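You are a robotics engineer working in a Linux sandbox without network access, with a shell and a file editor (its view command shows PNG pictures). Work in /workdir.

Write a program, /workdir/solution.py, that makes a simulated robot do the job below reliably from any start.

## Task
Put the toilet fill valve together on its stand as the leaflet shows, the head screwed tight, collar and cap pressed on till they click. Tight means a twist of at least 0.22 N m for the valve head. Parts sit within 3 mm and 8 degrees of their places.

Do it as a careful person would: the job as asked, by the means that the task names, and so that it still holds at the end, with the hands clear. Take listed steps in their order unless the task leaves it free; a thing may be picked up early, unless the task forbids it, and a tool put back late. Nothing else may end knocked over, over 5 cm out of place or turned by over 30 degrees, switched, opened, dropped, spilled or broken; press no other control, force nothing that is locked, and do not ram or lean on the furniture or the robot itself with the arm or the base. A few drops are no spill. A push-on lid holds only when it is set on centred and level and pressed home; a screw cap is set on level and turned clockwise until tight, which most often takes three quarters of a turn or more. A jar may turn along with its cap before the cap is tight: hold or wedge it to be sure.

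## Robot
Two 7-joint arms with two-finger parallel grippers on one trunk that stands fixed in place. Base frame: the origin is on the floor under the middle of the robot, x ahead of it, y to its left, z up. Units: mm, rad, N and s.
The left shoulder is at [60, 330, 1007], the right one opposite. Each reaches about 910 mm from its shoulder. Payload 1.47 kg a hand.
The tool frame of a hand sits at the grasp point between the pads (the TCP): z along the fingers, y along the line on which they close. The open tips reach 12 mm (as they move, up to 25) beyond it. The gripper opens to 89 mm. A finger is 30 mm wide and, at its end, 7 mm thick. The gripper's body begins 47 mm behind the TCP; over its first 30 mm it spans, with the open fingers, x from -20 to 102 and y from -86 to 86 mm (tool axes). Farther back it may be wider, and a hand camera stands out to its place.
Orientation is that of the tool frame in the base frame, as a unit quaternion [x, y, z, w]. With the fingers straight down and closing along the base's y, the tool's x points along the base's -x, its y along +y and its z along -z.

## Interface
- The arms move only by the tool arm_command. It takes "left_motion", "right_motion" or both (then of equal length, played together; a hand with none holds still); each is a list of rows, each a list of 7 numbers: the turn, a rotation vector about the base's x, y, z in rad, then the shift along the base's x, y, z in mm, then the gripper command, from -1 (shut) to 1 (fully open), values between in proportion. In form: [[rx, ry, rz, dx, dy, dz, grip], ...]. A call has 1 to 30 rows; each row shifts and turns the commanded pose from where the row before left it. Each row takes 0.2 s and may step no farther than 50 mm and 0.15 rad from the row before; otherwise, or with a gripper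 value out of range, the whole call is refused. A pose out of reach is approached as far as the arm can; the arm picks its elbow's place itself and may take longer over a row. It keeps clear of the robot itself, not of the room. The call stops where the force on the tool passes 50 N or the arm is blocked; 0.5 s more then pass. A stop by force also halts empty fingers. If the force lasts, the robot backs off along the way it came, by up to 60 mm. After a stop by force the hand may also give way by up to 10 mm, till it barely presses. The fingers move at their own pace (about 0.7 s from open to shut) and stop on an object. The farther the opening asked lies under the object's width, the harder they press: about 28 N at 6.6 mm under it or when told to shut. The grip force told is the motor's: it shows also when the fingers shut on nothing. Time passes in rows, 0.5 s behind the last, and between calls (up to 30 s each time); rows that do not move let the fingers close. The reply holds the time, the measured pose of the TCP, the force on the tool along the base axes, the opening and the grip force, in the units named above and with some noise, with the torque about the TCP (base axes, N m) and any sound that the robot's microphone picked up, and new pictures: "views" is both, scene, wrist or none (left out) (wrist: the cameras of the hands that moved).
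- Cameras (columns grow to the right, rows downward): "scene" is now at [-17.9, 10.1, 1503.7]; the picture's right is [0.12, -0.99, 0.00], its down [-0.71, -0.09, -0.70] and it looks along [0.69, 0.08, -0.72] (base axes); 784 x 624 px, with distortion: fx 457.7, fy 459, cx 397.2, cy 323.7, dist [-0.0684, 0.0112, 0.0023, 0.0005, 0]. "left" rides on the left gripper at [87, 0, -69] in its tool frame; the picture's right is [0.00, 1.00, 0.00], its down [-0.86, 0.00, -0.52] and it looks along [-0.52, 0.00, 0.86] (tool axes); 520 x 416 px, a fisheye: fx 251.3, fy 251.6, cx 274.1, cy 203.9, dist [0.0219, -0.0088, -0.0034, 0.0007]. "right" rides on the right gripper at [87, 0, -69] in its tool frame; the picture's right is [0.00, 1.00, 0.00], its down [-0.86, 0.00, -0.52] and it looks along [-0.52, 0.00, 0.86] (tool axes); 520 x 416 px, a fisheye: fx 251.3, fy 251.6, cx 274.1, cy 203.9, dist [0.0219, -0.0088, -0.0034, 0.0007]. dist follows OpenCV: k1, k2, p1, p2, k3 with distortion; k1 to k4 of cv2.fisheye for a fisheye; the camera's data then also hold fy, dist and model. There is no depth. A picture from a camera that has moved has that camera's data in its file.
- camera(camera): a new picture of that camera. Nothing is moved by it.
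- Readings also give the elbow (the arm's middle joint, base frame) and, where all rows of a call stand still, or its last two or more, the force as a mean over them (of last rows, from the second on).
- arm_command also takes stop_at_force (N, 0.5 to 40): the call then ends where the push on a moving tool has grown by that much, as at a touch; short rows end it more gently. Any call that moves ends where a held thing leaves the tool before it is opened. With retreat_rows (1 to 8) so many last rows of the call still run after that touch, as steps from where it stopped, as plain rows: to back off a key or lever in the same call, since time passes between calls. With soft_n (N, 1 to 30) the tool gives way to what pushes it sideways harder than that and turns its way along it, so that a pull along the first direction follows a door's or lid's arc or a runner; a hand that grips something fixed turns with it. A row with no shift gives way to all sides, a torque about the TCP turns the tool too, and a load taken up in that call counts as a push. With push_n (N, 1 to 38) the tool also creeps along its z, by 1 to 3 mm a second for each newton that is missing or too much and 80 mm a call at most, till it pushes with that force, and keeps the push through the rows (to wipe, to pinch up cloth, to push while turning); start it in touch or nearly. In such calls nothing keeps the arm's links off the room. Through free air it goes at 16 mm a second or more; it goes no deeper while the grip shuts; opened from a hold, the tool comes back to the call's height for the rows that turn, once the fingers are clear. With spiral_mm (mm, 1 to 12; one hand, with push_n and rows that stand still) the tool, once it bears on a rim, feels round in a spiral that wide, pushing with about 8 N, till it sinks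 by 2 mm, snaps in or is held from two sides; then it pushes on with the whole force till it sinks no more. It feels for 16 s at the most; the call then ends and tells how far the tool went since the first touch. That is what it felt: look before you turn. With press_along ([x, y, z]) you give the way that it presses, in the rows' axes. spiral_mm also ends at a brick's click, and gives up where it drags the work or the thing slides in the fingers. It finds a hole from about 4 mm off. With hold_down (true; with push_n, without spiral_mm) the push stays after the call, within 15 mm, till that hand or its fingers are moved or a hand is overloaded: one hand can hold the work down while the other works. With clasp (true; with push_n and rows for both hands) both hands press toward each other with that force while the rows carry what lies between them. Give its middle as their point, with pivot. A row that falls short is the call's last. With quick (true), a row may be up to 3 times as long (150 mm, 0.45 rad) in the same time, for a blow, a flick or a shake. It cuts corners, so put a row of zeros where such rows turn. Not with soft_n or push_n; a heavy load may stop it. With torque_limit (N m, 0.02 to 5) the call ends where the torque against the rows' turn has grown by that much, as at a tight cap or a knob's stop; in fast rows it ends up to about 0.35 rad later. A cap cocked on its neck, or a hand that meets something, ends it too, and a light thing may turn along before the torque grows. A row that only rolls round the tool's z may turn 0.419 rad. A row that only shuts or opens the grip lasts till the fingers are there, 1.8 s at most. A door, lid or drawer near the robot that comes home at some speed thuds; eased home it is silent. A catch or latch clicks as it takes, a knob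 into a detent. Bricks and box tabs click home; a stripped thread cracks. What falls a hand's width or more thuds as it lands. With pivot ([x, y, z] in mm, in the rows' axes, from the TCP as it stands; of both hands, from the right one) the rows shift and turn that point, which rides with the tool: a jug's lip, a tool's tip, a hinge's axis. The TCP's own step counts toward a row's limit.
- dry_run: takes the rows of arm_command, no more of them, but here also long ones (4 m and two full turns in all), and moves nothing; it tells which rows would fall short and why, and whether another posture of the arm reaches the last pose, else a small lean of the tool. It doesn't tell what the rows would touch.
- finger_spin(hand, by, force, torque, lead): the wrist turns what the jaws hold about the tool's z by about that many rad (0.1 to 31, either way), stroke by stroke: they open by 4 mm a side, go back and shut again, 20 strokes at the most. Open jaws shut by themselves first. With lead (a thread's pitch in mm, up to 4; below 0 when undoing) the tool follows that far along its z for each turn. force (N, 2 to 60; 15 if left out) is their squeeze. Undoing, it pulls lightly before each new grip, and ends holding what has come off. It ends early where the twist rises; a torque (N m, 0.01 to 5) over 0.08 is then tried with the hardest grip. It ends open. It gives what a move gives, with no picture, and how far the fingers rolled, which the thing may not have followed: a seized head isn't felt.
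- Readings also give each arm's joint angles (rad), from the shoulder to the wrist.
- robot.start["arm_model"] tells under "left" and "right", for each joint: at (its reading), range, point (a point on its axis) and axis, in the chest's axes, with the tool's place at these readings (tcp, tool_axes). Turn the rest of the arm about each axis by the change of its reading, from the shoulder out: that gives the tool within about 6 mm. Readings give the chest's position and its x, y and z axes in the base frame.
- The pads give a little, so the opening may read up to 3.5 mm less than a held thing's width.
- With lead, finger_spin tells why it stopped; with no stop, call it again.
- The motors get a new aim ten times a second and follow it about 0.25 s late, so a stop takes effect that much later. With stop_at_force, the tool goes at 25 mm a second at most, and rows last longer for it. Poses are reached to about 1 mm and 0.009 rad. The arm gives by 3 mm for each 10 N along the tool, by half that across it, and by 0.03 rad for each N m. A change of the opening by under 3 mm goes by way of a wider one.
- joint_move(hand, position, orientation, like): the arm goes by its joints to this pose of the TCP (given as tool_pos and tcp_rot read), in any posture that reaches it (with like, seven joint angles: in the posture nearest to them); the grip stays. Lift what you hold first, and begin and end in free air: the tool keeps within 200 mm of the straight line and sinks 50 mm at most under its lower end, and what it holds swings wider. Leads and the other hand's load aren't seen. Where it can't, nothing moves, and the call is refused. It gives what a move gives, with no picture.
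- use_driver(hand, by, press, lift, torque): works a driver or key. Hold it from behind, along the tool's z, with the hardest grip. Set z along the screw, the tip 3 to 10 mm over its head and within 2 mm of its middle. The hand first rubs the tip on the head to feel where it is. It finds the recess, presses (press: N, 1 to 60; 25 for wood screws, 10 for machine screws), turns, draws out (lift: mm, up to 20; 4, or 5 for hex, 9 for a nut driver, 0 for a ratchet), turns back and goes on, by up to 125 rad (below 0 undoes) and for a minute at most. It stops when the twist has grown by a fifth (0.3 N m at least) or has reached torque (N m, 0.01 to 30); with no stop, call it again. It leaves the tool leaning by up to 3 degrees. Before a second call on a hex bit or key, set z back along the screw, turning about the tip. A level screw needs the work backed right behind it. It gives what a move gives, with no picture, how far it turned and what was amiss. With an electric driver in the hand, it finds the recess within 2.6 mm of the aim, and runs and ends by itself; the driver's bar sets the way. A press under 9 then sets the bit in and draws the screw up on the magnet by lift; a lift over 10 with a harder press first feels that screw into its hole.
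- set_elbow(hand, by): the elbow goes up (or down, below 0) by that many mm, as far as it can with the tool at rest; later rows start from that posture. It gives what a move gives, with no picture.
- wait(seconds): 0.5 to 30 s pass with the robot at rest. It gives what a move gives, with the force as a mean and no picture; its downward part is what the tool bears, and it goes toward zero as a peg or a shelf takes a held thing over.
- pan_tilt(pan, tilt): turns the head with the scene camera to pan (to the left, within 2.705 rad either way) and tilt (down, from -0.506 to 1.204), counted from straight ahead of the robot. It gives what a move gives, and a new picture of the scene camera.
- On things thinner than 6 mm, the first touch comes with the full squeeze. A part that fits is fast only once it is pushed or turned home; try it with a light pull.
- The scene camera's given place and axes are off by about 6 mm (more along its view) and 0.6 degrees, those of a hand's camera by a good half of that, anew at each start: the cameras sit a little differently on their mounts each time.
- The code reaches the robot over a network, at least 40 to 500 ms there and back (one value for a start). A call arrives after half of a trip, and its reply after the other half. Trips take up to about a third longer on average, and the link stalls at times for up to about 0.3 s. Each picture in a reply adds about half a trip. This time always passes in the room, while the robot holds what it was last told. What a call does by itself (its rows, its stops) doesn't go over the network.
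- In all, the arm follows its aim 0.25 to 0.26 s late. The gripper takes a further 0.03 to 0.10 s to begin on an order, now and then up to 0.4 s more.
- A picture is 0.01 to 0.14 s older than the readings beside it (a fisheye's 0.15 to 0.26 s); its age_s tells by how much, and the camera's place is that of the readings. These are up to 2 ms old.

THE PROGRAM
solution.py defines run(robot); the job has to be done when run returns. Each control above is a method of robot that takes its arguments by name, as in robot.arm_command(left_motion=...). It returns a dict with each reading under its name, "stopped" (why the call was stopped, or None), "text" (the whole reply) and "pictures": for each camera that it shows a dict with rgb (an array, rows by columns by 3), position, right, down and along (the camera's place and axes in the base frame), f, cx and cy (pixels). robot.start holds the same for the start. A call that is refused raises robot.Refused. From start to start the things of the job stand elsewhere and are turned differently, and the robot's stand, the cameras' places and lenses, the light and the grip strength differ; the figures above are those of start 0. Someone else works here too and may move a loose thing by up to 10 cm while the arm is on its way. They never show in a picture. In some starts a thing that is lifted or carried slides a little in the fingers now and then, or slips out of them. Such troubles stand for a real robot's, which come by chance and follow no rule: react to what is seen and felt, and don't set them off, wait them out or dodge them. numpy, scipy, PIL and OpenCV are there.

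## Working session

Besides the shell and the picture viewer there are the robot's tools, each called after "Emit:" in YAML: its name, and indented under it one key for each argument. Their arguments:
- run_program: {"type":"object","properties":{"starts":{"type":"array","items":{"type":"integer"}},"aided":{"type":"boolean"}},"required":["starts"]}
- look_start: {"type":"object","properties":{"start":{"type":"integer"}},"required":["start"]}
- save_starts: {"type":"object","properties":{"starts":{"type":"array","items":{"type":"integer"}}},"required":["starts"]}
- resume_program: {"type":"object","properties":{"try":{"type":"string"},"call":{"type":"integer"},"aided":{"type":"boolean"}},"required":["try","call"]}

Start 0 reads:
time: 0.0
left_tool_pos: [440.1, 143.3, 1010.8]
left_tcp_rot: [0.0, 1.0, 0.0, 0.0]
left_force: [-1.1, 1.0, 0.2]
left_wrist_torque: [0.03, 0.0, -0.01]
left_grip_width: 88.6
left_gripper_force: 0.0
left_joint angles: [0.557, -0.18, -0.093, 2.107, -0.017, 1.215, -2.67]
left_elbow: [59.9, 338.0, 1305.2]
right_tool_pos: [371.8, -122.6, 1082.9]
right_tcp_rot: [0.0, 1.0, 0.0, 0.0]
right_force: [-0.5, -0.3, -0.3]
right_wrist_torque: [0.0, -0.03, -0.01]
right_grip_width: 88.6
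right_gripper_force: 0.1
right_joint angles: [0.819, -0.358, -0.188, 2.059, -0.066, 1.435, -2.491]
right_elbow: [32.2, -375.6, 1299.1]
chest position: [-0.2, -0.1, 1007.1]
chest axes: [[1.0, 0.0, 0.0], [0.0, 1.0, 0.0], [0.0, 0.0, 1.0]]
head pan, tilt: [0.12, 0.801]
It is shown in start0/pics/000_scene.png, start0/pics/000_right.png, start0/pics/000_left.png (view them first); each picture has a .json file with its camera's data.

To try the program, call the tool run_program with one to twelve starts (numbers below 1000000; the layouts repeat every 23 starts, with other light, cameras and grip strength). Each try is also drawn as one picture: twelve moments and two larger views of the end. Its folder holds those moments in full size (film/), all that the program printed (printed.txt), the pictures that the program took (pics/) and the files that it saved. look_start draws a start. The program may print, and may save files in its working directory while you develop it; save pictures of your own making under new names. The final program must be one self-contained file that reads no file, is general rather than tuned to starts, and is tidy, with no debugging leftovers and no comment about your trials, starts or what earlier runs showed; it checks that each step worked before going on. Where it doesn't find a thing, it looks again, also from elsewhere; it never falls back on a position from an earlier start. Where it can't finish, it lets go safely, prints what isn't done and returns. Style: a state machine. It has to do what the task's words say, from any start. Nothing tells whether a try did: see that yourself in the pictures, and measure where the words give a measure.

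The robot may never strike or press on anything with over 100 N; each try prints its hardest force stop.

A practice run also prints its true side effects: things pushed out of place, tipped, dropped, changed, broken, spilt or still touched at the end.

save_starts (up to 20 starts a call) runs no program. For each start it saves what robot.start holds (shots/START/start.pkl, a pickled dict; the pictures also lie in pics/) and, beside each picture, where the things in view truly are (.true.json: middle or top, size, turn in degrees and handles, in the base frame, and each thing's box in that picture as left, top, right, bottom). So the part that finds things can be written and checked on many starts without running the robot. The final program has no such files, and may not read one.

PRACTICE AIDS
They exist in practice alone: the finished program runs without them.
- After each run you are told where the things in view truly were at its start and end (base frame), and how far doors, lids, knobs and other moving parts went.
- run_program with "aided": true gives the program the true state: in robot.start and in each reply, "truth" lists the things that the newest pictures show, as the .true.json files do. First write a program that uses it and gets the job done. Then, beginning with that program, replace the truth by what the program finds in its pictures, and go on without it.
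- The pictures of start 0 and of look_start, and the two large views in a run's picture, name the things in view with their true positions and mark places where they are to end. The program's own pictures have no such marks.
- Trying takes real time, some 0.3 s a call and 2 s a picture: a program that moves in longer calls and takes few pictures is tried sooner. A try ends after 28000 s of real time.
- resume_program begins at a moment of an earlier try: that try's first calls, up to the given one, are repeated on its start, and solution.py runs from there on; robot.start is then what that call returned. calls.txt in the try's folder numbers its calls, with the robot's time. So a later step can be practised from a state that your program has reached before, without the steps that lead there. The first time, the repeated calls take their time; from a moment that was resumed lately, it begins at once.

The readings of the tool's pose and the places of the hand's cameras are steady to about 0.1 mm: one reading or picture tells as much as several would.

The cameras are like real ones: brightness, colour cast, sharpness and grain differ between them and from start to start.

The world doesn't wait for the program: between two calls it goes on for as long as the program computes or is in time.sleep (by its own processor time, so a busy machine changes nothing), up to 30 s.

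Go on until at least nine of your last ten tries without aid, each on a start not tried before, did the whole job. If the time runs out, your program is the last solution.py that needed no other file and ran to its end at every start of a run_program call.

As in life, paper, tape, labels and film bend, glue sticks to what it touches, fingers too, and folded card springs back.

```bash
cd /workdir; ls -laR . | head -50; cat start0/pics/*.json; nproc; python3 --version; pip list 2>/dev/null
```

```text
.:
total 16
drwxr-xr-x  4 agent agent 4096 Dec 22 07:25 .
drwxr-xr-x 22 root  root  4096 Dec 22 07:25 ..
drwxr-xr-x  2 agent agent 4096 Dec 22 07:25 pics
drwxr-xr-x  3 agent agent 4096 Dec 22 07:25 start0

./pics:
total 8
drwxr-xr-x 2 agent agent 4096 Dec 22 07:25 .
drwxr-xr-x 4 agent agent 4096 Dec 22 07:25 ..

./start0:
total 12
drwxr-xr-x 3 agent agent 4096 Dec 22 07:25 .
drwxr-xr-x 4 agent agent 4096 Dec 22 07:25 ..
drwxr-xr-x 2 agent agent 4096 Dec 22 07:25 pics

./start0/pics:
total 1128
drwxr-xr-x 2 agent agent   4096 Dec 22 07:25 .
drwxr-xr-x 3 agent agent   4096 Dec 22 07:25 ..
-rw-r--r-- 1 agent agent    268 Jan  1  1970 000_left.json
-rw-r--r-- 1 agent agent 263474 Jan  1  1970 000_left.png
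-rw-r--r-- 1 agent agent    273 Jan  1  1970 000_right.json
-rw-r--r-- 1 agent agent 272041 Jan  1  1970 000_right.png
-rw-r--r-- 1 agent agent    273 Jan  1  1970 000_scene.json
-rw-r--r-- 1 agent agent 590925 Jan  1  1970 000_scene.png
{"position": [352.7, 143.6, 1079.5], "right": [-0.0012, 1.0, -0.0006], "down": [0.8554, 0.0013, 0.5179], "along": [0.5179, 0.0, -0.8554], "f": 251.3, "cx": 274.1, "cy": 203.9, "fy": 251.6, "dist": [0.0219, -0.0088, -0.0034, 0.0007], "model": "fisheye", "age_s": 0.197}{"position": [285.0, -123.5, 1152.3], "right": [-0.0012, 1.0, -0.0008], "down": [0.8556, 0.0015, 0.5175], "along": [0.5175, -0.0001, -0.8556], "f": 251.3, "cx": 274.1, "cy": 203.9, "fy": 251.6, "dist": [0.0219, -0.0088, -0.0034, 0.0007], "model": "fisheye", "age_s": 0.188}{"position": [-17.9, 10.1, 1503.7], "right": [0.1194, -0.9928, 0.0], "down": [-0.7125, -0.0857, -0.6964], "along": [0.6915, 0.0832, -0.7176], "f": 457.7, "cx": 397.2, "cy": 323.7, "fy": 459.0, "dist": [-0.0684, 0.0112, 0.0023, 0.0005, 0], "model": "radial", "age_s": 0.028}2
Python 3.13.15
```

View /workdir/start0/pics/000_scene.png

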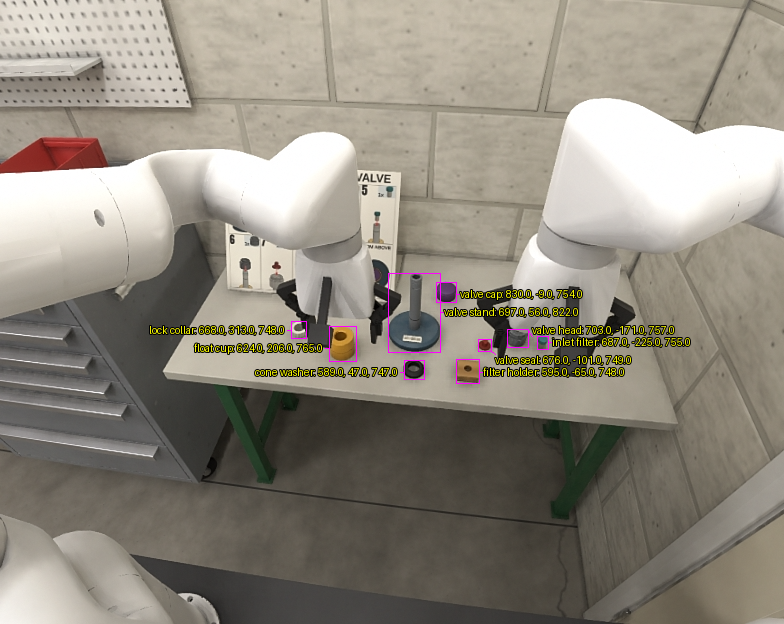

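View /workdir/start0/pics/000_right.png

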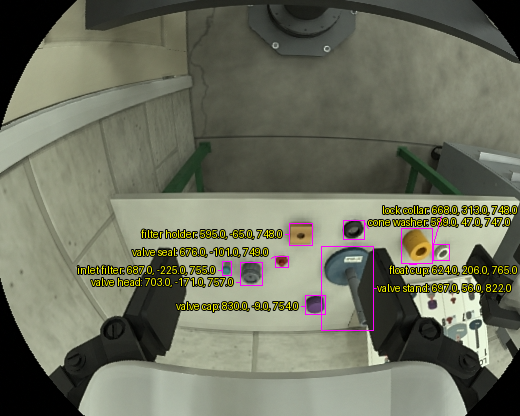

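View /workdir/start0/pics/000_left.png

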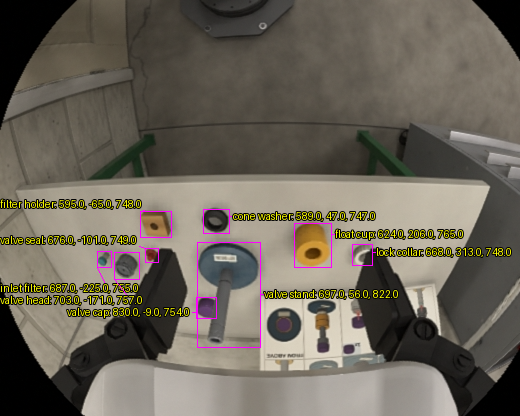

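Emit:
save_starts:
  starts: [0,1,2,3,4,5,6,7,8,9,10,11]

```text
shots/0: start.pkl, pics/000_scene.true.json, pics/000_right.true.json, pics/000_left.true.json
shots/1: start.pkl, pics/000_scene.true.json, pics/000_right.true.json, pics/000_left.true.json
shots/2: start.pkl, pics/000_scene.true.json, pics/000_right.true.json, pics/000_left.true.json
shots/3: start.pkl, pics/000_scene.true.json, pics/000_right.true.json, pics/000_left.true.json
shots/4: start.pkl, pics/000_scene.true.json, pics/000_right.true.json, pics/000_left.true.json
shots/5: start.pkl, pics/000_scene.true.json, pics/000_right.true.json, pics/000_left.true.json
shots/6: start.pkl, pics/000_scene.true.json, pics/000_right.true.json, pics/000_left.true.json
shots/7: start.pkl, pics/000_scene.true.json, pics/000_right.true.json, pics/000_left.true.json
shots/8: start.pkl, pics/000_scene.true.json, pics/000_right.true.json, pics/000_left.true.json
shots/9: start.pkl, pics/000_scene.true.json, pics/000_right.true.json, pics/000_left.true.json
shots/10: start.pkl, pics/000_scene.true.json, pics/000_right.true.json, pics/000_left.true.json
shots/11: start.pkl, pics/000_scene.true.json, pics/000_right.true.json, pics/000_left.true.json
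```

```bash
cd /workdir; ls -R shots/0; cat shots/0/pics/000_scene.true.json; python3 -c "
import pickle
d=pickle.load(open('shots/0/start.pkl','rb'))
for k,v in d.items():
    if k=='pictures':
        for c,p in v.items(): print(c,{a:(b if a!='rgb' else b.shape) for a,b in p.items()})
    else: print(k,':',v)
"
```

```text
shots/0:
pics
start.pkl

shots/0/pics:
000_left.json
000_left.png
000_left.true.json
000_right.json
000_right.png
000_right.true.json
000_scene.json
000_scene.png
000_scene.true.json
{"time_s": 0.0, "things": [{"name": "valve stand", "centre": [697.0, 56.0, 822.0], "size": [116.0, 116.0, 165.0], "yaw": -92.0, "tilt": 0, "foot_top_z": [740.0, 905.0], "box": [388, 273, 440, 352]}, {"name": "cone washer", "centre": [589.0, 47.0, 747.0], "size": [44.0, 44.0, 14.0], "yaw": -15.0, "tilt": 0, "foot_top_z": [740.0, 754.0], "box": [404, 360, 424, 379]}, {"name": "float cup", "centre": [624.0, 206.0, 765.0], "size": [55.0, 55.0, 50.0], "yaw": -72.0, "tilt": 0, "foot_top_z": [740.0, 790.0], "box": [329, 326, 356, 361]}, {"name": "inlet filter", "centre": [687.0, -225.0, 755.0], "size": [21.0, 21.0, 29.0], "yaw": 175.0, "tilt": 0, "foot_top_z": [740.0, 769.0], "box": [537, 336, 548, 349]}, {"name": "valve seal", "centre": [676.0, -101.0, 749.0], "size": [28.0, 28.0, 17.0], "yaw": -119.0, "tilt": 0, "foot_top_z": [740.0, 757.0], "box": [478, 339, 491, 351]}, {"name": "lock collar", "centre": [668.0, 313.0, 748.0], "size": [40.0, 40.0, 16.0], "yaw": -157.0, "tilt": 0, "foot_top_z": [740.0, 756.0], "box": [291, 321, 306, 338]}, {"name": "valve head", "centre": [703.0, -171.0, 757.0], "size": [47.0, 47.0, 34.0], "yaw": -6.0, "tilt": 0, "foot_top_z": [740.0, 774.0], "box": [507, 329, 528, 347]}, {"name": "valve cap", "centre": [830.0, -9.0, 754.0], "size": [48.0, 48.0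, 28.0], "yaw": 2.0, "tilt": 0, "foot_top_z": [740.0, 768.0], "box": [436, 282, 456, 302]}, {"name": "filter holder", "centre": [595.0, -65.0, 748.0], "size": [44.0, 44.0, 17.0], "yaw": -90.0, "tilt": 0, "foot_top_z": [740.0, 757.0], "box": [456, 359, 479, 383]}]}stopped : None
text : time: 0.0
left_tool_pos: [440.1, 143.3, 1010.8]
left_tcp_rot: [0.0, 1.0, 0.0, 0.0]
left_force: [-1.1, 1.0, 0.2]
left_wrist_torque: [0.03, 0.0, -0.01]
left_grip_width: 88.6
left_gripper_force: 0.0
left_joint angles: [0.557, -0.18, -0.093, 2.107, -0.017, 1.215, -2.67]
left_elbow: [59.9, 338.0, 1305.2]
right_tool_pos: [371.8, -122.6, 1082.9]
right_tcp_rot: [0.0, 1.0, 0.0, 0.0]
right_force: [-0.5, -0.3, -0.3]
right_wrist_torque: [0.0, -0.03, -0.01]
right_grip_width: 88.6
right_gripper_force: 0.1
right_joint angles: [0.819, -0.358, -0.188, 2.059, -0.066, 1.435, -2.491]
right_elbow: [32.2, -375.6, 1299.1]
chest position: [-0.2, -0.1, 1007.1]
chest axes: [[1.0, 0.0, 0.0], [0.0, 1.0, 0.0], [0.0, 0.0, 1.0]]
head pan, tilt: [0.12, 0.801]
time : 0.0
left_tool_pos : [440.1, 143.3, 1010.8]
left_tcp_rot : [0.0, 1.0, 0.0, 0.0]
left_force : [-1.1, 1.0, 0.2]
left_wrist_torque : [0.03, 0.0, -0.01]
left_grip_width : 88.6
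left_gripper_force : 0.0
left_joint angles : [0.557, -0.18, -0.093, 2.107, -0.017, 1.215, -2.67]
left_elbow : [59.9, 338.0, 1305.2]
right_tool_pos : [371.8, -122.6, 1082.9]
right_tcp_rot : [0.0, 1.0, 0.0, 0.0]
right_force : [-0.5, -0.3, -0.3]
right_wrist_torque : [0.0, -0.03, -0.01]
right_grip_width : 88.6
right_gripper_force : 0.1
right_joint angles : [0.819, -0.358, -0.188, 2.059, -0.066, 1.435, -2.491]
right_elbow : [32.2, -375.6, 1299.1]
chest position : [-0.2, -0.1, 1007.1]
chest axes : [[1.0, 0.0, 0.0], [0.0, 1.0, 0.0], [0.0, 0.0, 1.0]]
head pan, tilt : [0.12, 0.801]
scene {'position': array([ -17.9,   10.1, 1503.7]), 'right': array([ 0.1194, -0.9928,  0.    ]), 'down': array([-0.7125, -0.0857, -0.6964]), 'along': array([ 0.6915,  0.0832, -0.7176]), 'f': 457.7, 'cx': 397.2, 'cy': 323.7, 'fy': 459.0, 'dist': array([-0.0684,  0.0112,  0.0023,  0.0005,  0.    ]), 'model': 'radial', 'age_s': 0.028, 'rgb': (624, 784, 3)}
right {'position': array([ 285. , -123.5, 1152.3]), 'right': array([-1.2e-03,  1.0e+00, -8.0e-04]), 'down': array([0.8556, 0.0015, 0.5175]), 'along': array([ 5.175e-01, -1.000e-04, -8.556e-01]), 'f': 251.3, 'cx': 274.1, 'cy': 203.9, 'fy': 251.6, 'dist': array([ 0.0219, -0.0088, -0.0034,  0.0007]), 'model': 'fisheye', 'age_s': 0.188, 'rgb': (416, 520, 3)}
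left {'position': array([ 352.7,  143.6, 1079.5]), 'right': array([-1.2e-03,  1.0e+00, -6.0e-04]), 'down': array([0.8554, 0.0013, 0.5179]), 'along': array([ 0.5179,  0.    , -0.8554]), 'f': 251.3, 'cx': 274.1, 'cy': 203.9, 'fy': 251.6, 'dist': array([ 0.0219, -0.0088, -0.0034,  0.0007]), 'model': 'fisheye', 'age_s': 0.197, 'rgb': (416, 520, 3)}
arm_model : {'left': {'at': [0.55676, -0.17977, -0.09285, 2.10679, -0.0178, 1.21405, -2.67], 'range': [[-3.05433, 3.05433], [-2.02458, 2.05949], [-3.05433, 3.05433], [-0.05236, 3.15905], [-3.05433, 3.05433], [-1.65806, 3.10669], [-3.05433, 3.05433]], 'point': [[60.0, 330.0, 0.0], [60.0, 330.0, 0.0], [15.5, 357.7, 288.3], [61.7, 334.6, 297.6], [372.4, 177.8, 250.6], [372.4, 177.8, 250.6], [440.1, 143.3, 153.6]], 'axis': [[0.0, 0.0, -1.0], [0.5284, 0.849, 0.0], [0.1518, -0.0945, -0.9839], [0.4487, 0.8935, -0.0166], [-0.8347, 0.4257, 0.3494], [0.4543, 0.8908, 0.0001], [0.0, -0.0001, 1.0]], 'slides': [False, False, False, False, False, False, False], 'tcp': [440.1, 143.3, 3.8], 'tool_axes': [[-1.0, -0.0001, 0.0], [-0.0001, 1.0, 0.0001], [0.0, 0.0001, -1.0]]}, 'right': {'at': [0.81908, -0.35832, -0.18902, 2.05949, -0.06667, 1.43484, -2.49093], 'range': [[-3.05433, 3.05433], [-2.02458, 2.05949], [-3.05433, 3.05433], [-0.05236, 3.15905], [-3.05433, 3.05433], [-1.65806, 3.10669], [-3.05433, 3.05433]], 'point': [[60.0, -330.0, 0.0], [60.0, -330.0, 0.0], [-10.2, -405.1, 274.4], [30.0, -376.5, 292.5], [311.4, -168.7, 322.7], [311.4, -168.7, 322.7], [371.9, -122.6, 225.6]], 'axis': [[0.0, 0.0, 1.0], [-0.7306, 0.6828, 0.0], [-0.2395, -0.2562, 0.9365], [-0.5973, 0.7993, 0.0659], [0.7882, 0.6003, -0.1356], [-0.6059, 0.7956, 0.0], [0.0, 0.0, -1.0]], 'slides': [False, False, False, False, False, False, False], 'tcp': [371.9, -122.7, 75.8], 'tool_axes':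 [[-1.0, -0.0001, 0.0], [-0.0001, 1.0, 0.0], [0.0, 0.0, -1.0]]}}
```

Emit:
look_start:
  start: 1

```text
time: 0.0
left_tool_pos: [376.5, 107.6, 1068.7]
left_tcp_rot: [0.0, 1.0, 0.0, 0.0]
left_force: [-0.6, 0.1, -0.1]
left_wrist_torque: [0.0, 0.0, 0.0]
left_grip_width: 88.8
left_gripper_force: 0.0
left_joint angles: [0.901, -0.323, -0.243, 2.066, -0.079, 1.391, -2.457]
left_elbow: [42.2, 370.1, 1302.3]
right_tool_pos: [377.1, -268.3, 1085.9]
right_tcp_rot: [0.0, 1.0, 0.0, 0.0]
right_force: [1.0, 0.2, 0.8]
right_wrist_torque: [0.04, -0.01, 0.01]
right_grip_width: 88.8
right_gripper_force: 0.0
right_joint angles: [0.935, -0.634, -0.518, 2.175, -0.298, 1.538, -2.627]
right_elbow: [-1.4, -458.7, 1268.7]
chest position: [-0.0, 0.0, 1006.9]
chest axes: [[1.0, 0.0, 0.0], [0.0, 1.0, 0.0], [0.0, 0.0, 1.0]]
head pan, tilt: [0.042, 0.862]
pictures: runs/002_start1/pics/000_scene.png, runs/002_start1/pics/000_right.png, runs/002_start1/pics/000_left.png
```

View /workdir/runs/002_start1/pics/000_scene.png

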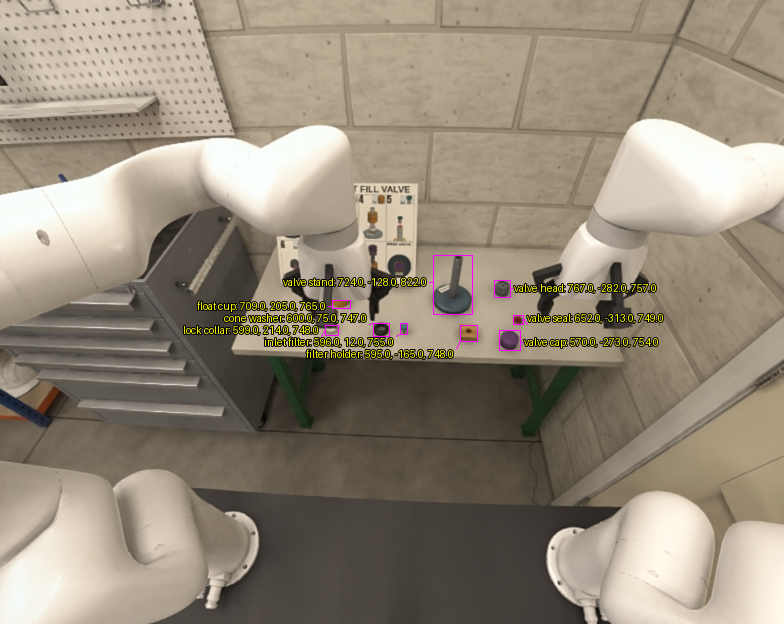

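```bash
cd /workdir; python3 -c "
from PIL import Image
W=Image.new('RGB',(784*3,624*2))
for i in range(6):
    W.paste(Image.open(f'shots/{i+1}/pics/000_scene.png'),((i%3)*784,(i//3)*624))
W.save('m.png')
"
```

```text
(no output)
```

View /workdir/m.png

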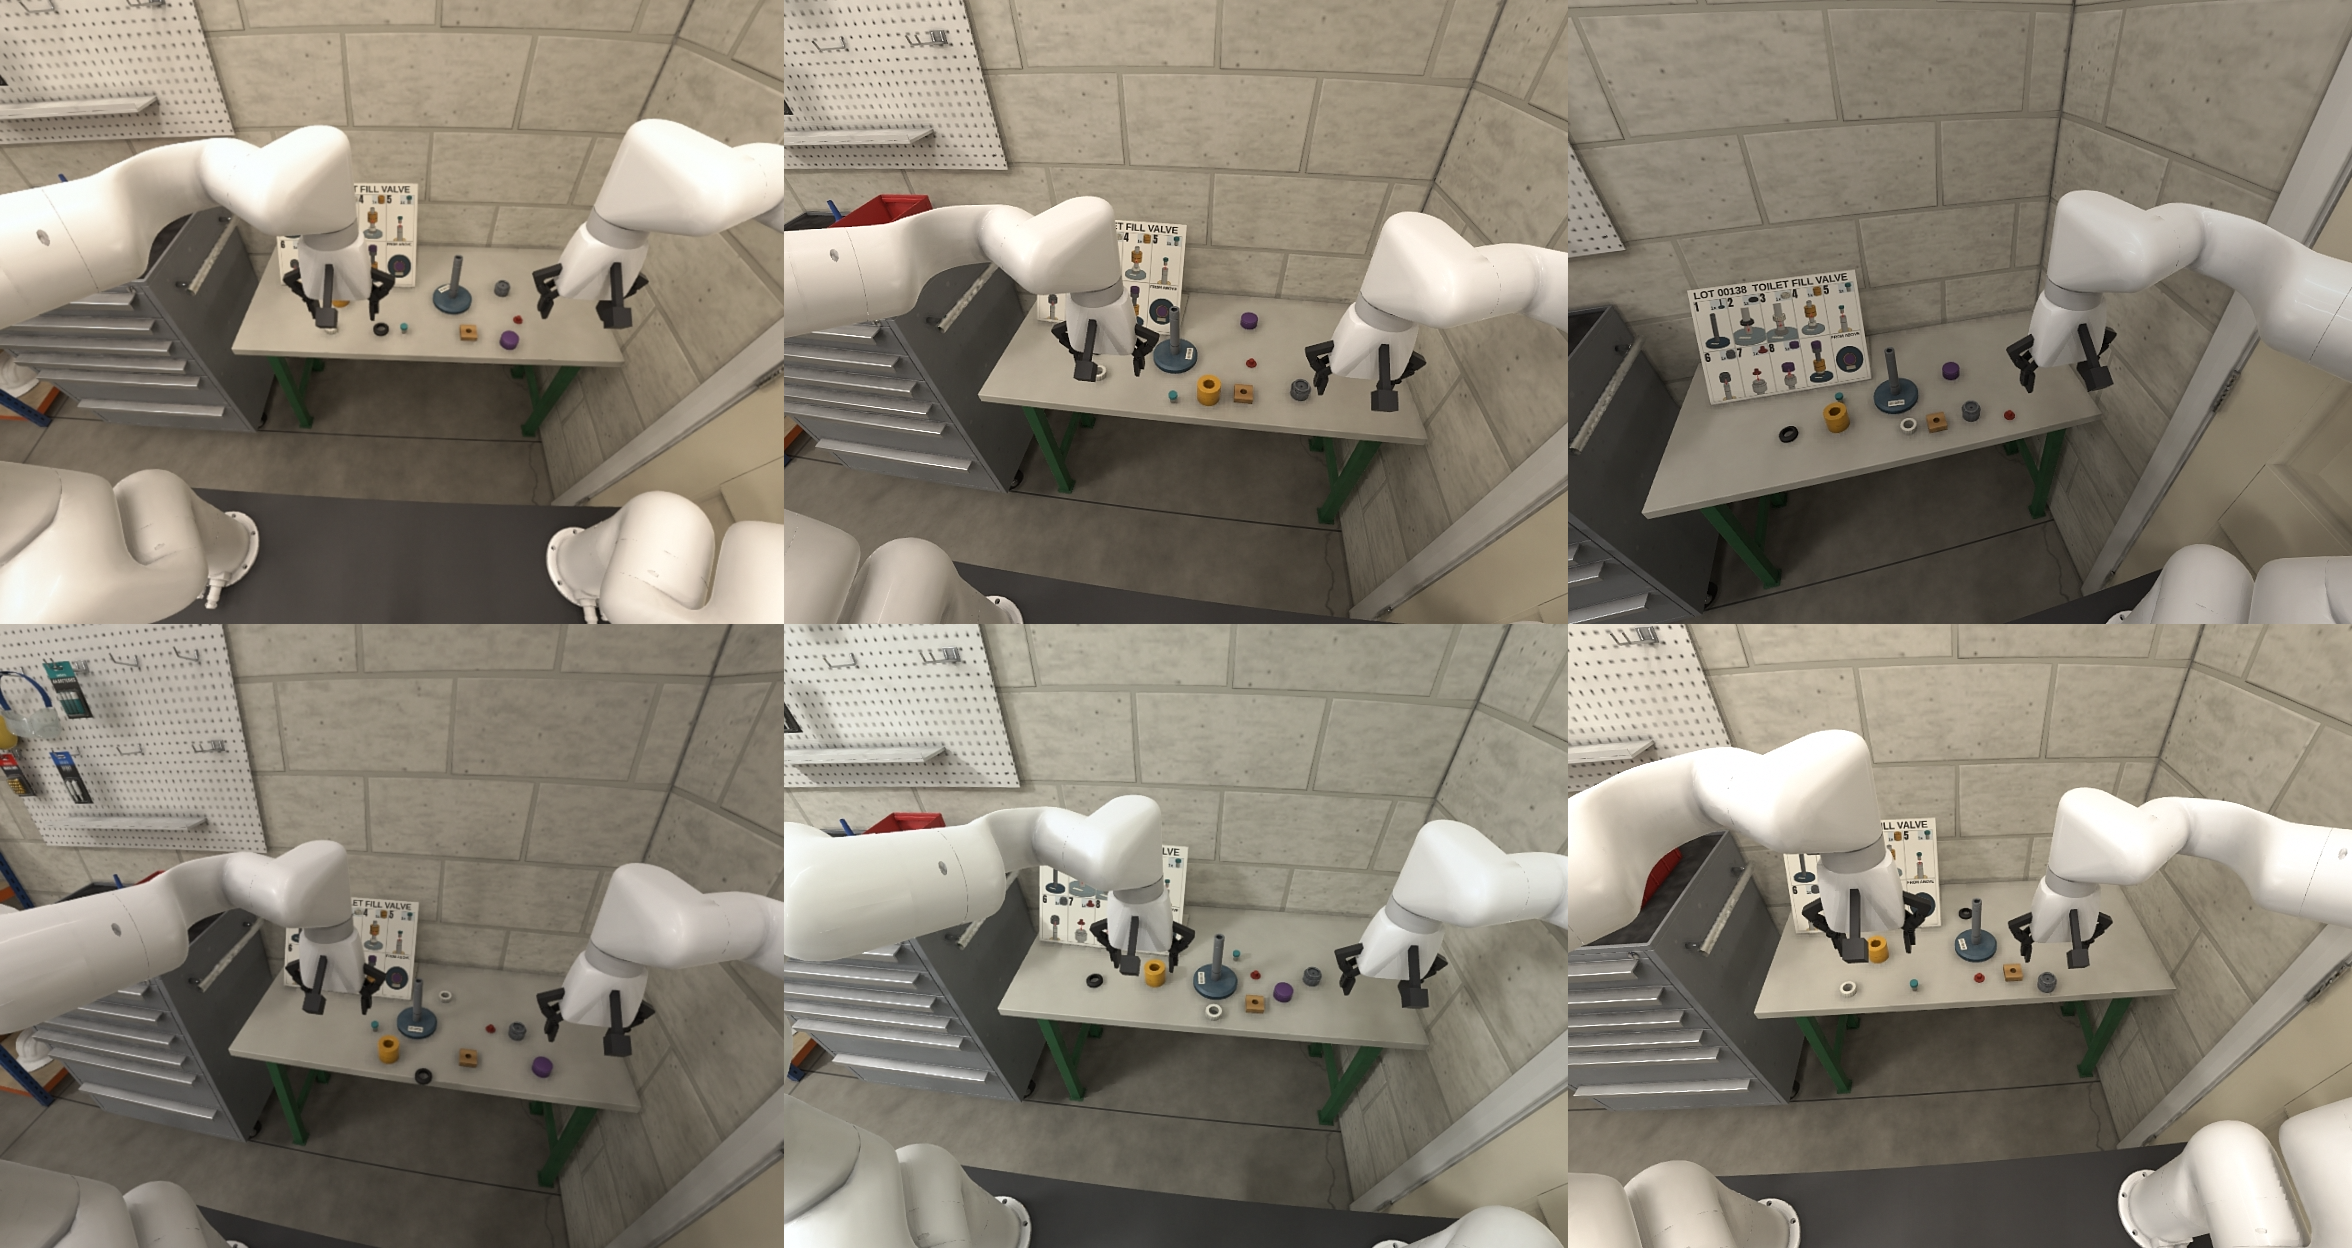

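Emit:
save_starts:
  starts: [12,13,14,15,16,17,18,19,20,21,22]

```text
shots/12: start.pkl, pics/000_scene.true.json, pics/000_right.true.json, pics/000_left.true.json
shots/13: start.pkl, pics/000_scene.true.json, pics/000_right.true.json, pics/000_left.true.json
shots/14: start.pkl, pics/000_scene.true.json, pics/000_right.true.json, pics/000_left.true.json
shots/15: start.pkl, pics/000_scene.true.json, pics/000_right.true.json, pics/000_left.true.json
shots/16: start.pkl, pics/000_scene.true.json, pics/000_right.true.json, pics/000_left.true.json
shots/17: start.pkl, pics/000_scene.true.json, pics/000_right.true.json, pics/000_left.true.json
shots/18: start.pkl, pics/000_scene.true.json, pics/000_right.true.json, pics/000_left.true.json
shots/19: start.pkl, pics/000_scene.true.json, pics/000_right.true.json, pics/000_left.true.json
shots/20: start.pkl, pics/000_scene.true.json, pics/000_right.true.json, pics/000_left.true.json
shots/21: start.pkl, pics/000_scene.true.json, pics/000_right.true.json, pics/000_left.true.json
shots/22: start.pkl, pics/000_scene.true.json, pics/000_right.true.json, pics/000_left.true.json
```

```bash
cd /workdir; python3 -c "
import json,pickle
for s in range(23):
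    T={}
    for c in ['scene','left','right']:
        for t in json.load(open(f'shots/{s}/pics/000_{c}.true.json'))['things']:
            T[t['name']]=t
    d=pickle.load(open(f'shots/{s}/start.pkl','rb'))
    print(s,' '.join(f\"{n.split()[-1]}({int(T[n]['centre'][0])},{int(T[n]['centre'][1])},{int(T[n]['foot_top_z'][0])};{int(T[n]['yaw'])})\" for n in sorted(T)), d['chest position'])
    if s<4: print('   ',{n:T[n]['size'] for n in sorted(T)})
"
```

```text
0 washer(589,47,740;-15) holder(595,-65,740;-90) cup(624,206,740;-72) filter(687,-225,740;175) collar(668,313,740;-157) cap(830,-9,740;2) head(703,-171,740;-6) seal(676,-101,740;-119) stand(697,56,740;-92) [-0.2, -0.1, 1007.1]
    {'cone washer': [44.0, 44.0, 14.0], 'filter holder': [44.0, 44.0, 17.0], 'float cup': [55.0, 55.0, 50.0], 'inlet filter': [21.0, 21.0, 29.0], 'lock collar': [40.0, 40.0, 16.0], 'valve cap': [48.0, 48.0, 28.0], 'valve head': [47.0, 47.0, 34.0], 'valve seal': [28.0, 28.0, 17.0], 'valve stand': [116.0, 116.0, 165.0]}
1 washer(600,75,740;0) holder(595,-165,740;-90) cup(709,205,740;38) filter(596,12,740;-98) collar(599,214,740;60) cap(570,-273,740;-115) head(767,-282,740;-157) seal(652,-313,740;-4) stand(724,-128,740;124) [-0.0, 0.0, 1006.9]
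    {'cone washer': [44.0, 44.0, 14.0], 'filter holder': [44.0, 44.0, 17.0], 'float cup': [55.0, 55.0, 50.0], 'inlet filter': [21.0, 21.0, 29.0], 'lock collar': [40.0, 40.0, 16.0], 'valve cap': [48.0, 48.0, 28.0], 'valve head': [47.0, 47.0, 34.0], 'valve seal': [28.0, 28.0, 17.0], 'valve stand': [116.0, 116.0, 165.0]}
2 washer(706,323,740;-12) holder(595,-65,740;-90) cup(582,18,740;82) filter(559,99,740;-14) collar(618,297,740;-138) cap(856,-80,740;126) head(616,-201,740;-174) seal(701,-86,740;-101) stand(702,113,740;-1) [-0.0, -0.1, 1006.8]
    {'cone washer': [44.0, 44.0, 14.0], 'filter holder': [44.0, 44.0, 17.0], 'float cup': [55.0, 55.0, 50.0], 'inlet filter': [21.0, 21.0, 29.0], 'lock collar': [40.0, 40.0, 16.0], 'valve cap': [48.0, 48.0, 28.0], 'valve head': [47.0, 47.0, 34.0], 'valve seal': [28.0, 28.0, 17.0], 'valve stand': [116.0, 116.0, 165.0]}
3 washer(650,237,740;-116) holder(595,-115,740;-90) cup(656,120,740;4) filter(726,113,740;4) collar(601,-47,740;-86) cap(755,-189,740;174) head(602,-204,740;-138) seal(574,-297,740;-77) stand(708,-30,740;-95) [0.1, 0.3, 1007.0]
    {'cone washer': [44.0, 44.0, 14.0], 'filter holder': [44.0, 44.0, 17.0], 'float cup': [55.0, 55.0, 50.0], 'inlet filter': [21.0, 21.0, 29.0], 'lock collar': [40.0, 40.0, 16.0], 'valve cap': [48.0, 48.0, 28.0], 'valve head': [47.0, 47.0, 34.0], 'valve seal': [28.0, 28.0, 17.0], 'valve stand': [116.0, 116.0, 165.0]}
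4 washer(524,44,740;-45) holder(595,-65,740;-90) cup(576,141,740;-40) filter(655,196,740;130) collar(817,9,740;131) cap(593,-252,740;122) head(702,-199,740;98) seal(710,-128,740;-88) stand(698,82,740;-90) [-0.1, -0.1, 1006.9]
5 washer(633,304,740;98) holder(595,-115,740;-90) cup(658,145,740;167) filter(754,-69,740;-120) collar(560,-14,740;-95) cap(637,-189,740;-151) head(697,-271,740;5) seal(698,-122,740;92) stand(662,-14,740;-175) [-0.0, 0.0, 1007.2]
6 washer(834,-61,740;-150) holder(595,-165,740;-90) cup(685,187,740;-147) filter(565,86,740;-29) collar(570,252,740;160) cap(737,-359,740;72) head(552,-244,740;69) seal(588,-78,740;-31) stand(699,-78,740;-171) [0.1, -0.0, 1006.9]
7 washer(597,47,740;95) holder(595,-65,740;-90) cup(638,212,740;-87) filter(669,-170,740;89) collar(549,117,740;-108) cap(876,-90,740;-175) head(719,-280,740;-128) seal(552,222,740;35) stand(704,74,740;-84) [0.1, 0.3, 1006.9]
8 washer(700,191,740;49) holder(595,-65,740;-90) cup(736,-115,740;1) filter(627,164,740;-126) collar(698,272,740;-48) cap(840,-160,740;20) head(638,-208,740;-94) seal(594,26,740;-32) stand(699,62,740;-93) [0.1, -0.1, 1007.0]
9 washer(603,94,740;19) holder(595,-65,740;-90) cup(654,186,740;-108) filter(546,-171,740;-117) collar(573,234,740;-146) cap(632,-186,740;-63) head(730,-58,740;28) seal(719,-169,740;-162) stand(713,64,740;-180) [0.1, -0.0, 1006.9]
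10 washer(691,359,740;47) holder(595,-65,740;-90) cup(645,164,740;22) filter(715,-75,740;166) collar(579,47,740;-151) cap(815,-102,740;-117) head(684,62,740;-37) seal(538,-25,740;12) stand(576,-226,740;113) [0.1, 0.0, 1007.1]
11 washer(656,290,740;123) holder(608,-213,740;-72) cup(679,80,740;131) filter(635,-194,740;24) collar(612,192,740;-93) cap(734,-349,740;104) head(556,-7,740;-171) seal(771,-107,740;142) stand(671,-56,740;-91) [-0.1, -0.0, 1007.0]
12 washer(821,-185,740;128) holder(595,-265,740;-90) cup(692,86,740;165) filter(689,-425,740;151) collar(712,-8,740;96) cap(796,-387,740;-176) head(605,-5,740;62) seal(566,-123,740;43) stand(670,-154,740;-91) [0.0, 0.1, 1007.0]
13 washer(677,274,740;57) holder(595,-165,740;-90) cup(688,164,740;-81) filter(571,-103,740;81) collar(604,59,740;140) cap(736,-237,740;89) head(658,-247,740;-98) seal(566,-16,740;-107) stand(704,-84,740;-84) [0.1, -0.2, 1006.9]
14 washer(615,-344,740;117) holder(410,-431,740;-135) cup(613,-167,740;-7) filter(693,-304,740;144) collar(695,-216,740;160) cap(258,-596,740;118) head(370,-562,740;76) seal(410,-661,740;5) stand(561,-445,740;127) [0.0, 0.1, 1007.0]
15 washer(701,333,740;178) holder(595,-65,740;-90) cup(657,204,740;98) filter(690,-30,740;-174) collar(579,315,740;109) cap(699,-236,740;-107) head(665,-131,740;104) seal(746,-49,740;55) stand(654,73,740;-12) [-0.1, 0.1, 1007.1]
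16 washer(817,-87,740;23) holder(595,-165,740;-90) cup(601,95,740;90) filter(561,-94,740;-25) collar(671,186,740;-153) cap(783,-329,740;-113) head(682,-185,740;-89) seal(685,107,740;-67) stand(701,-31,740;-83) [-0.1, 0.1, 1006.9]
17 washer(603,92,740;12) holder(595,-165,740;-90) cup(730,127,740;85) filter(543,-1,740;159) collar(607,203,740;-63) cap(815,-257,740;27) head(665,-139,740;74) seal(595,18,740;-128) stand(697,-15,740;-83) [0.1, -0.1, 1006.9]
18 washer(609,238,740;135) holder(595,-65,740;-90) cup(734,-75,740;116) filter(660,-116,740;-159) collar(689,249,740;-125) cap(584,112,740;129) head(610,-207,740;54) seal(663,7,740;59) stand(706,126,740;179) [-0.0, -0.0, 1007.0]
19 washer(649,-324,740;120) holder(410,-431,740;-135) cup(743,-241,740;59) filter(292,-554,740;107) collar(678,-146,740;-99) cap(443,-665,740;-125) head(436,-535,740;-177) seal(527,-303,740;33) stand(570,-443,740;-137) [-0.0, -0.1, 1006.9]
20 washer(617,143,740;-122) holder(595,-165,740;-90) cup(734,132,740;95) filter(584,-320,740;-94) collar(644,298,740;-140) cap(680,-191,740;-10) head(790,-266,740;-100) seal(560,74,740;-139) stand(682,-16,740;123) [-0.0, -0.1, 1007.0]
21 washer(717,97,740;73) holder(595,-165,740;-90) cup(678,262,740;-114) filter(746,-213,740;-29) collar(584,107,740;-175) cap(688,18,740;76) head(668,-226,740;-149) seal(648,-324,740;1) stand(698,-89,740;-94) [-0.0, 0.1, 1007.2]
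22 washer(639,164,740;160) holder(595,-65,740;-90) cup(822,-87,740;-59) filter(731,-77,740;-176) collar(730,158,740;124) cap(702,-209,740;75) head(582,-158,740;144) seal(610,-247,740;-125) stand(699,53,740;-94) [-0.1, -0.1, 1007.0]
```

```bash
cd /workdir; python3 -c "
from PIL import Image
W=Image.new('RGB',(784*2,624*2))
for i,s in enumerate([10,12,14,19]):
    W.paste(Image.open(f'shots/{s}/pics/000_scene.png'),((i%2)*784,(i//2)*624))
W.save('m.png')
im=Image.open('shots/3/pics/000_scene.png').crop((110,260,320,415)).resize((1260,930),Image.LANCZOS); im.save('m2.png')
import pickle
for s in range(23):
    d=pickle.load(open(f'shots/{s}/start.pkl','rb'))
    print(s,d['left_tool_pos'],d['right_tool_pos'],d['left_tcp_rot'],d['right_tcp_rot'],d['head pan, tilt'])
"
```

```text
0 [440.1, 143.3, 1010.8] [371.8, -122.6, 1082.9] [0.0, 1.0, 0.0, 0.0] [0.0, 1.0, 0.0, 0.0] [0.12, 0.801]
1 [376.5, 107.6, 1068.7] [377.1, -268.3, 1085.9] [0.0, 1.0, 0.0, 0.0] [0.0, 1.0, 0.0, 0.0] [0.042, 0.862]
2 [425.2, 183.1, 1009.1] [413.4, -208.4, 1017.6] [0.0, 1.0, 0.0, 0.0] [0.0, 1.0, 0.0, 0.0] [0.126, 0.73]
3 [387.4, 560.9, 1057.9] [373.0, -273.8, 1082.5] [0.0, 1.0, 0.0, 0.0] [0.0, 1.0, 0.0, 0.0] [-0.258, 0.639]
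4 [420.1, 194.6, 1077.3] [410.0, -214.2, 1076.5] [0.0, 1.0, 0.0, 0.0] [0.0, 1.0, 0.0, 0.0] [0.162, 0.625]
5 [447.2, 119.6, 1030.6] [425.7, -271.8, 1030.2] [0.0, 1.0, 0.0, 0.0] [0.0, 1.0, 0.0, 0.0] [0.091, 0.763]
6 [377.1, 105.0, 1103.4] [423.5, -186.5, 1014.2] [0.0, 1.0, 0.0, 0.0] [0.0, 1.0, 0.0, 0.0] [-0.066, 0.815]
7 [417.4, 200.1, 1044.3] [443.8, -131.1, 1005.1] [0.0, 1.0, 0.0, 0.0] [0.0, 1.0, 0.0, 0.0] [0.127, 0.651]
8 [447.0, 119.8, 1030.8] [395.6, -239.9, 1069.1] [0.0, 1.0, 0.0, 0.0] [0.0, 1.0, 0.0, 0.0] [0.124, 0.721]
9 [432.4, 164.7, 1075.0] [417.5, -199.2, 1083.7] [0.0, 1.0, 0.0, 0.0] [0.0, 1.0, 0.0, 0.0] [0.101, 0.696]
10 [441.9, 136.5, 1007.6] [354.5, -166.4, 1093.1] [0.0, 1.0, 0.0, 0.0] [0.0, 1.0, 0.0, 0.0] [-0.017, 0.846]
11 [444.9, 127.6, 1056.1] [432.9, -164.1, 1051.9] [0.0, 1.0, 0.0, 0.0] [0.0, 1.0, 0.0, 0.001] [0.044, 0.829]
12 [447.8, 116.9, 1030.2] [389.0, -250.6, 1098.2] [0.0, 1.0, 0.0, 0.0] [0.0, 1.0, 0.0, 0.0] [-0.361, 0.817]
13 [381.6, 88.3, 1086.4] [395.3, -240.9, 1063.6] [0.0, 1.0, 0.0, 0.0] [0.0, 1.0, 0.0, 0.0] [-0.002, 0.801]
14 [460.0, -51.2, 1019.2] [153.0, -608.6, 1020.8] [0.0, 1.0, 0.0, 0.0] [0.0, 1.0, 0.0, 0.0] [-0.586, 0.817]
15 [351.0, 173.9, 1099.1] [377.4, -104.4, 1067.6] [0.0, 1.0, 0.0, 0.0] [0.0, 1.0, 0.0, 0.0] [-0.003, 0.826]
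16 [372.5, 120.3, 1095.6] [409.8, -215.2, 1049.0] [0.0, 1.0, 0.0, 0.0] [0.0, 1.0, 0.0, 0.0] [0.115, 0.679]
17 [438.5, 147.7, 1067.5] [430.9, -168.8, 1002.9] [0.0, 1.0, 0.0, 0.0] [0.0, 1.0, 0.0, 0.0] [0.012, 0.634]
18 [433.1, 163.1, 1015.2] [418.7, -197.0, 1065.1] [0.0, 1.0, 0.0, 0.0] [0.0, 1.0, 0.0, 0.0] [-0.045, 0.82]
19 [390.5, -29.6, 1060.4] [404.3, -497.1, 1068.2] [0.0, 1.0, 0.0, 0.0] [0.0, 1.0, 0.0, 0.0] [-0.545, 0.796]
20 [361.1, 151.5, 1104.7] [354.5, -166.7, 1099.8] [0.0, 1.0, 0.0, 0.0] [0.0, 1.0, 0.0, 0.0] [-0.093, 0.696]
21 [456.5, 75.9, 1017.0] [401.3, -282.3, 1058.1] [0.0, 1.0, 0.0, 0.0] [0.0, 1.0, 0.0, 0.0] [-0.079, 0.768]
22 [380.0, 94.4, 1100.4] [399.7, -233.4, 1050.1] [0.0, 1.0, 0.0, 0.0] [0.0, 1.0, 0.0, 0.0] [-0.145, 0.824]
```

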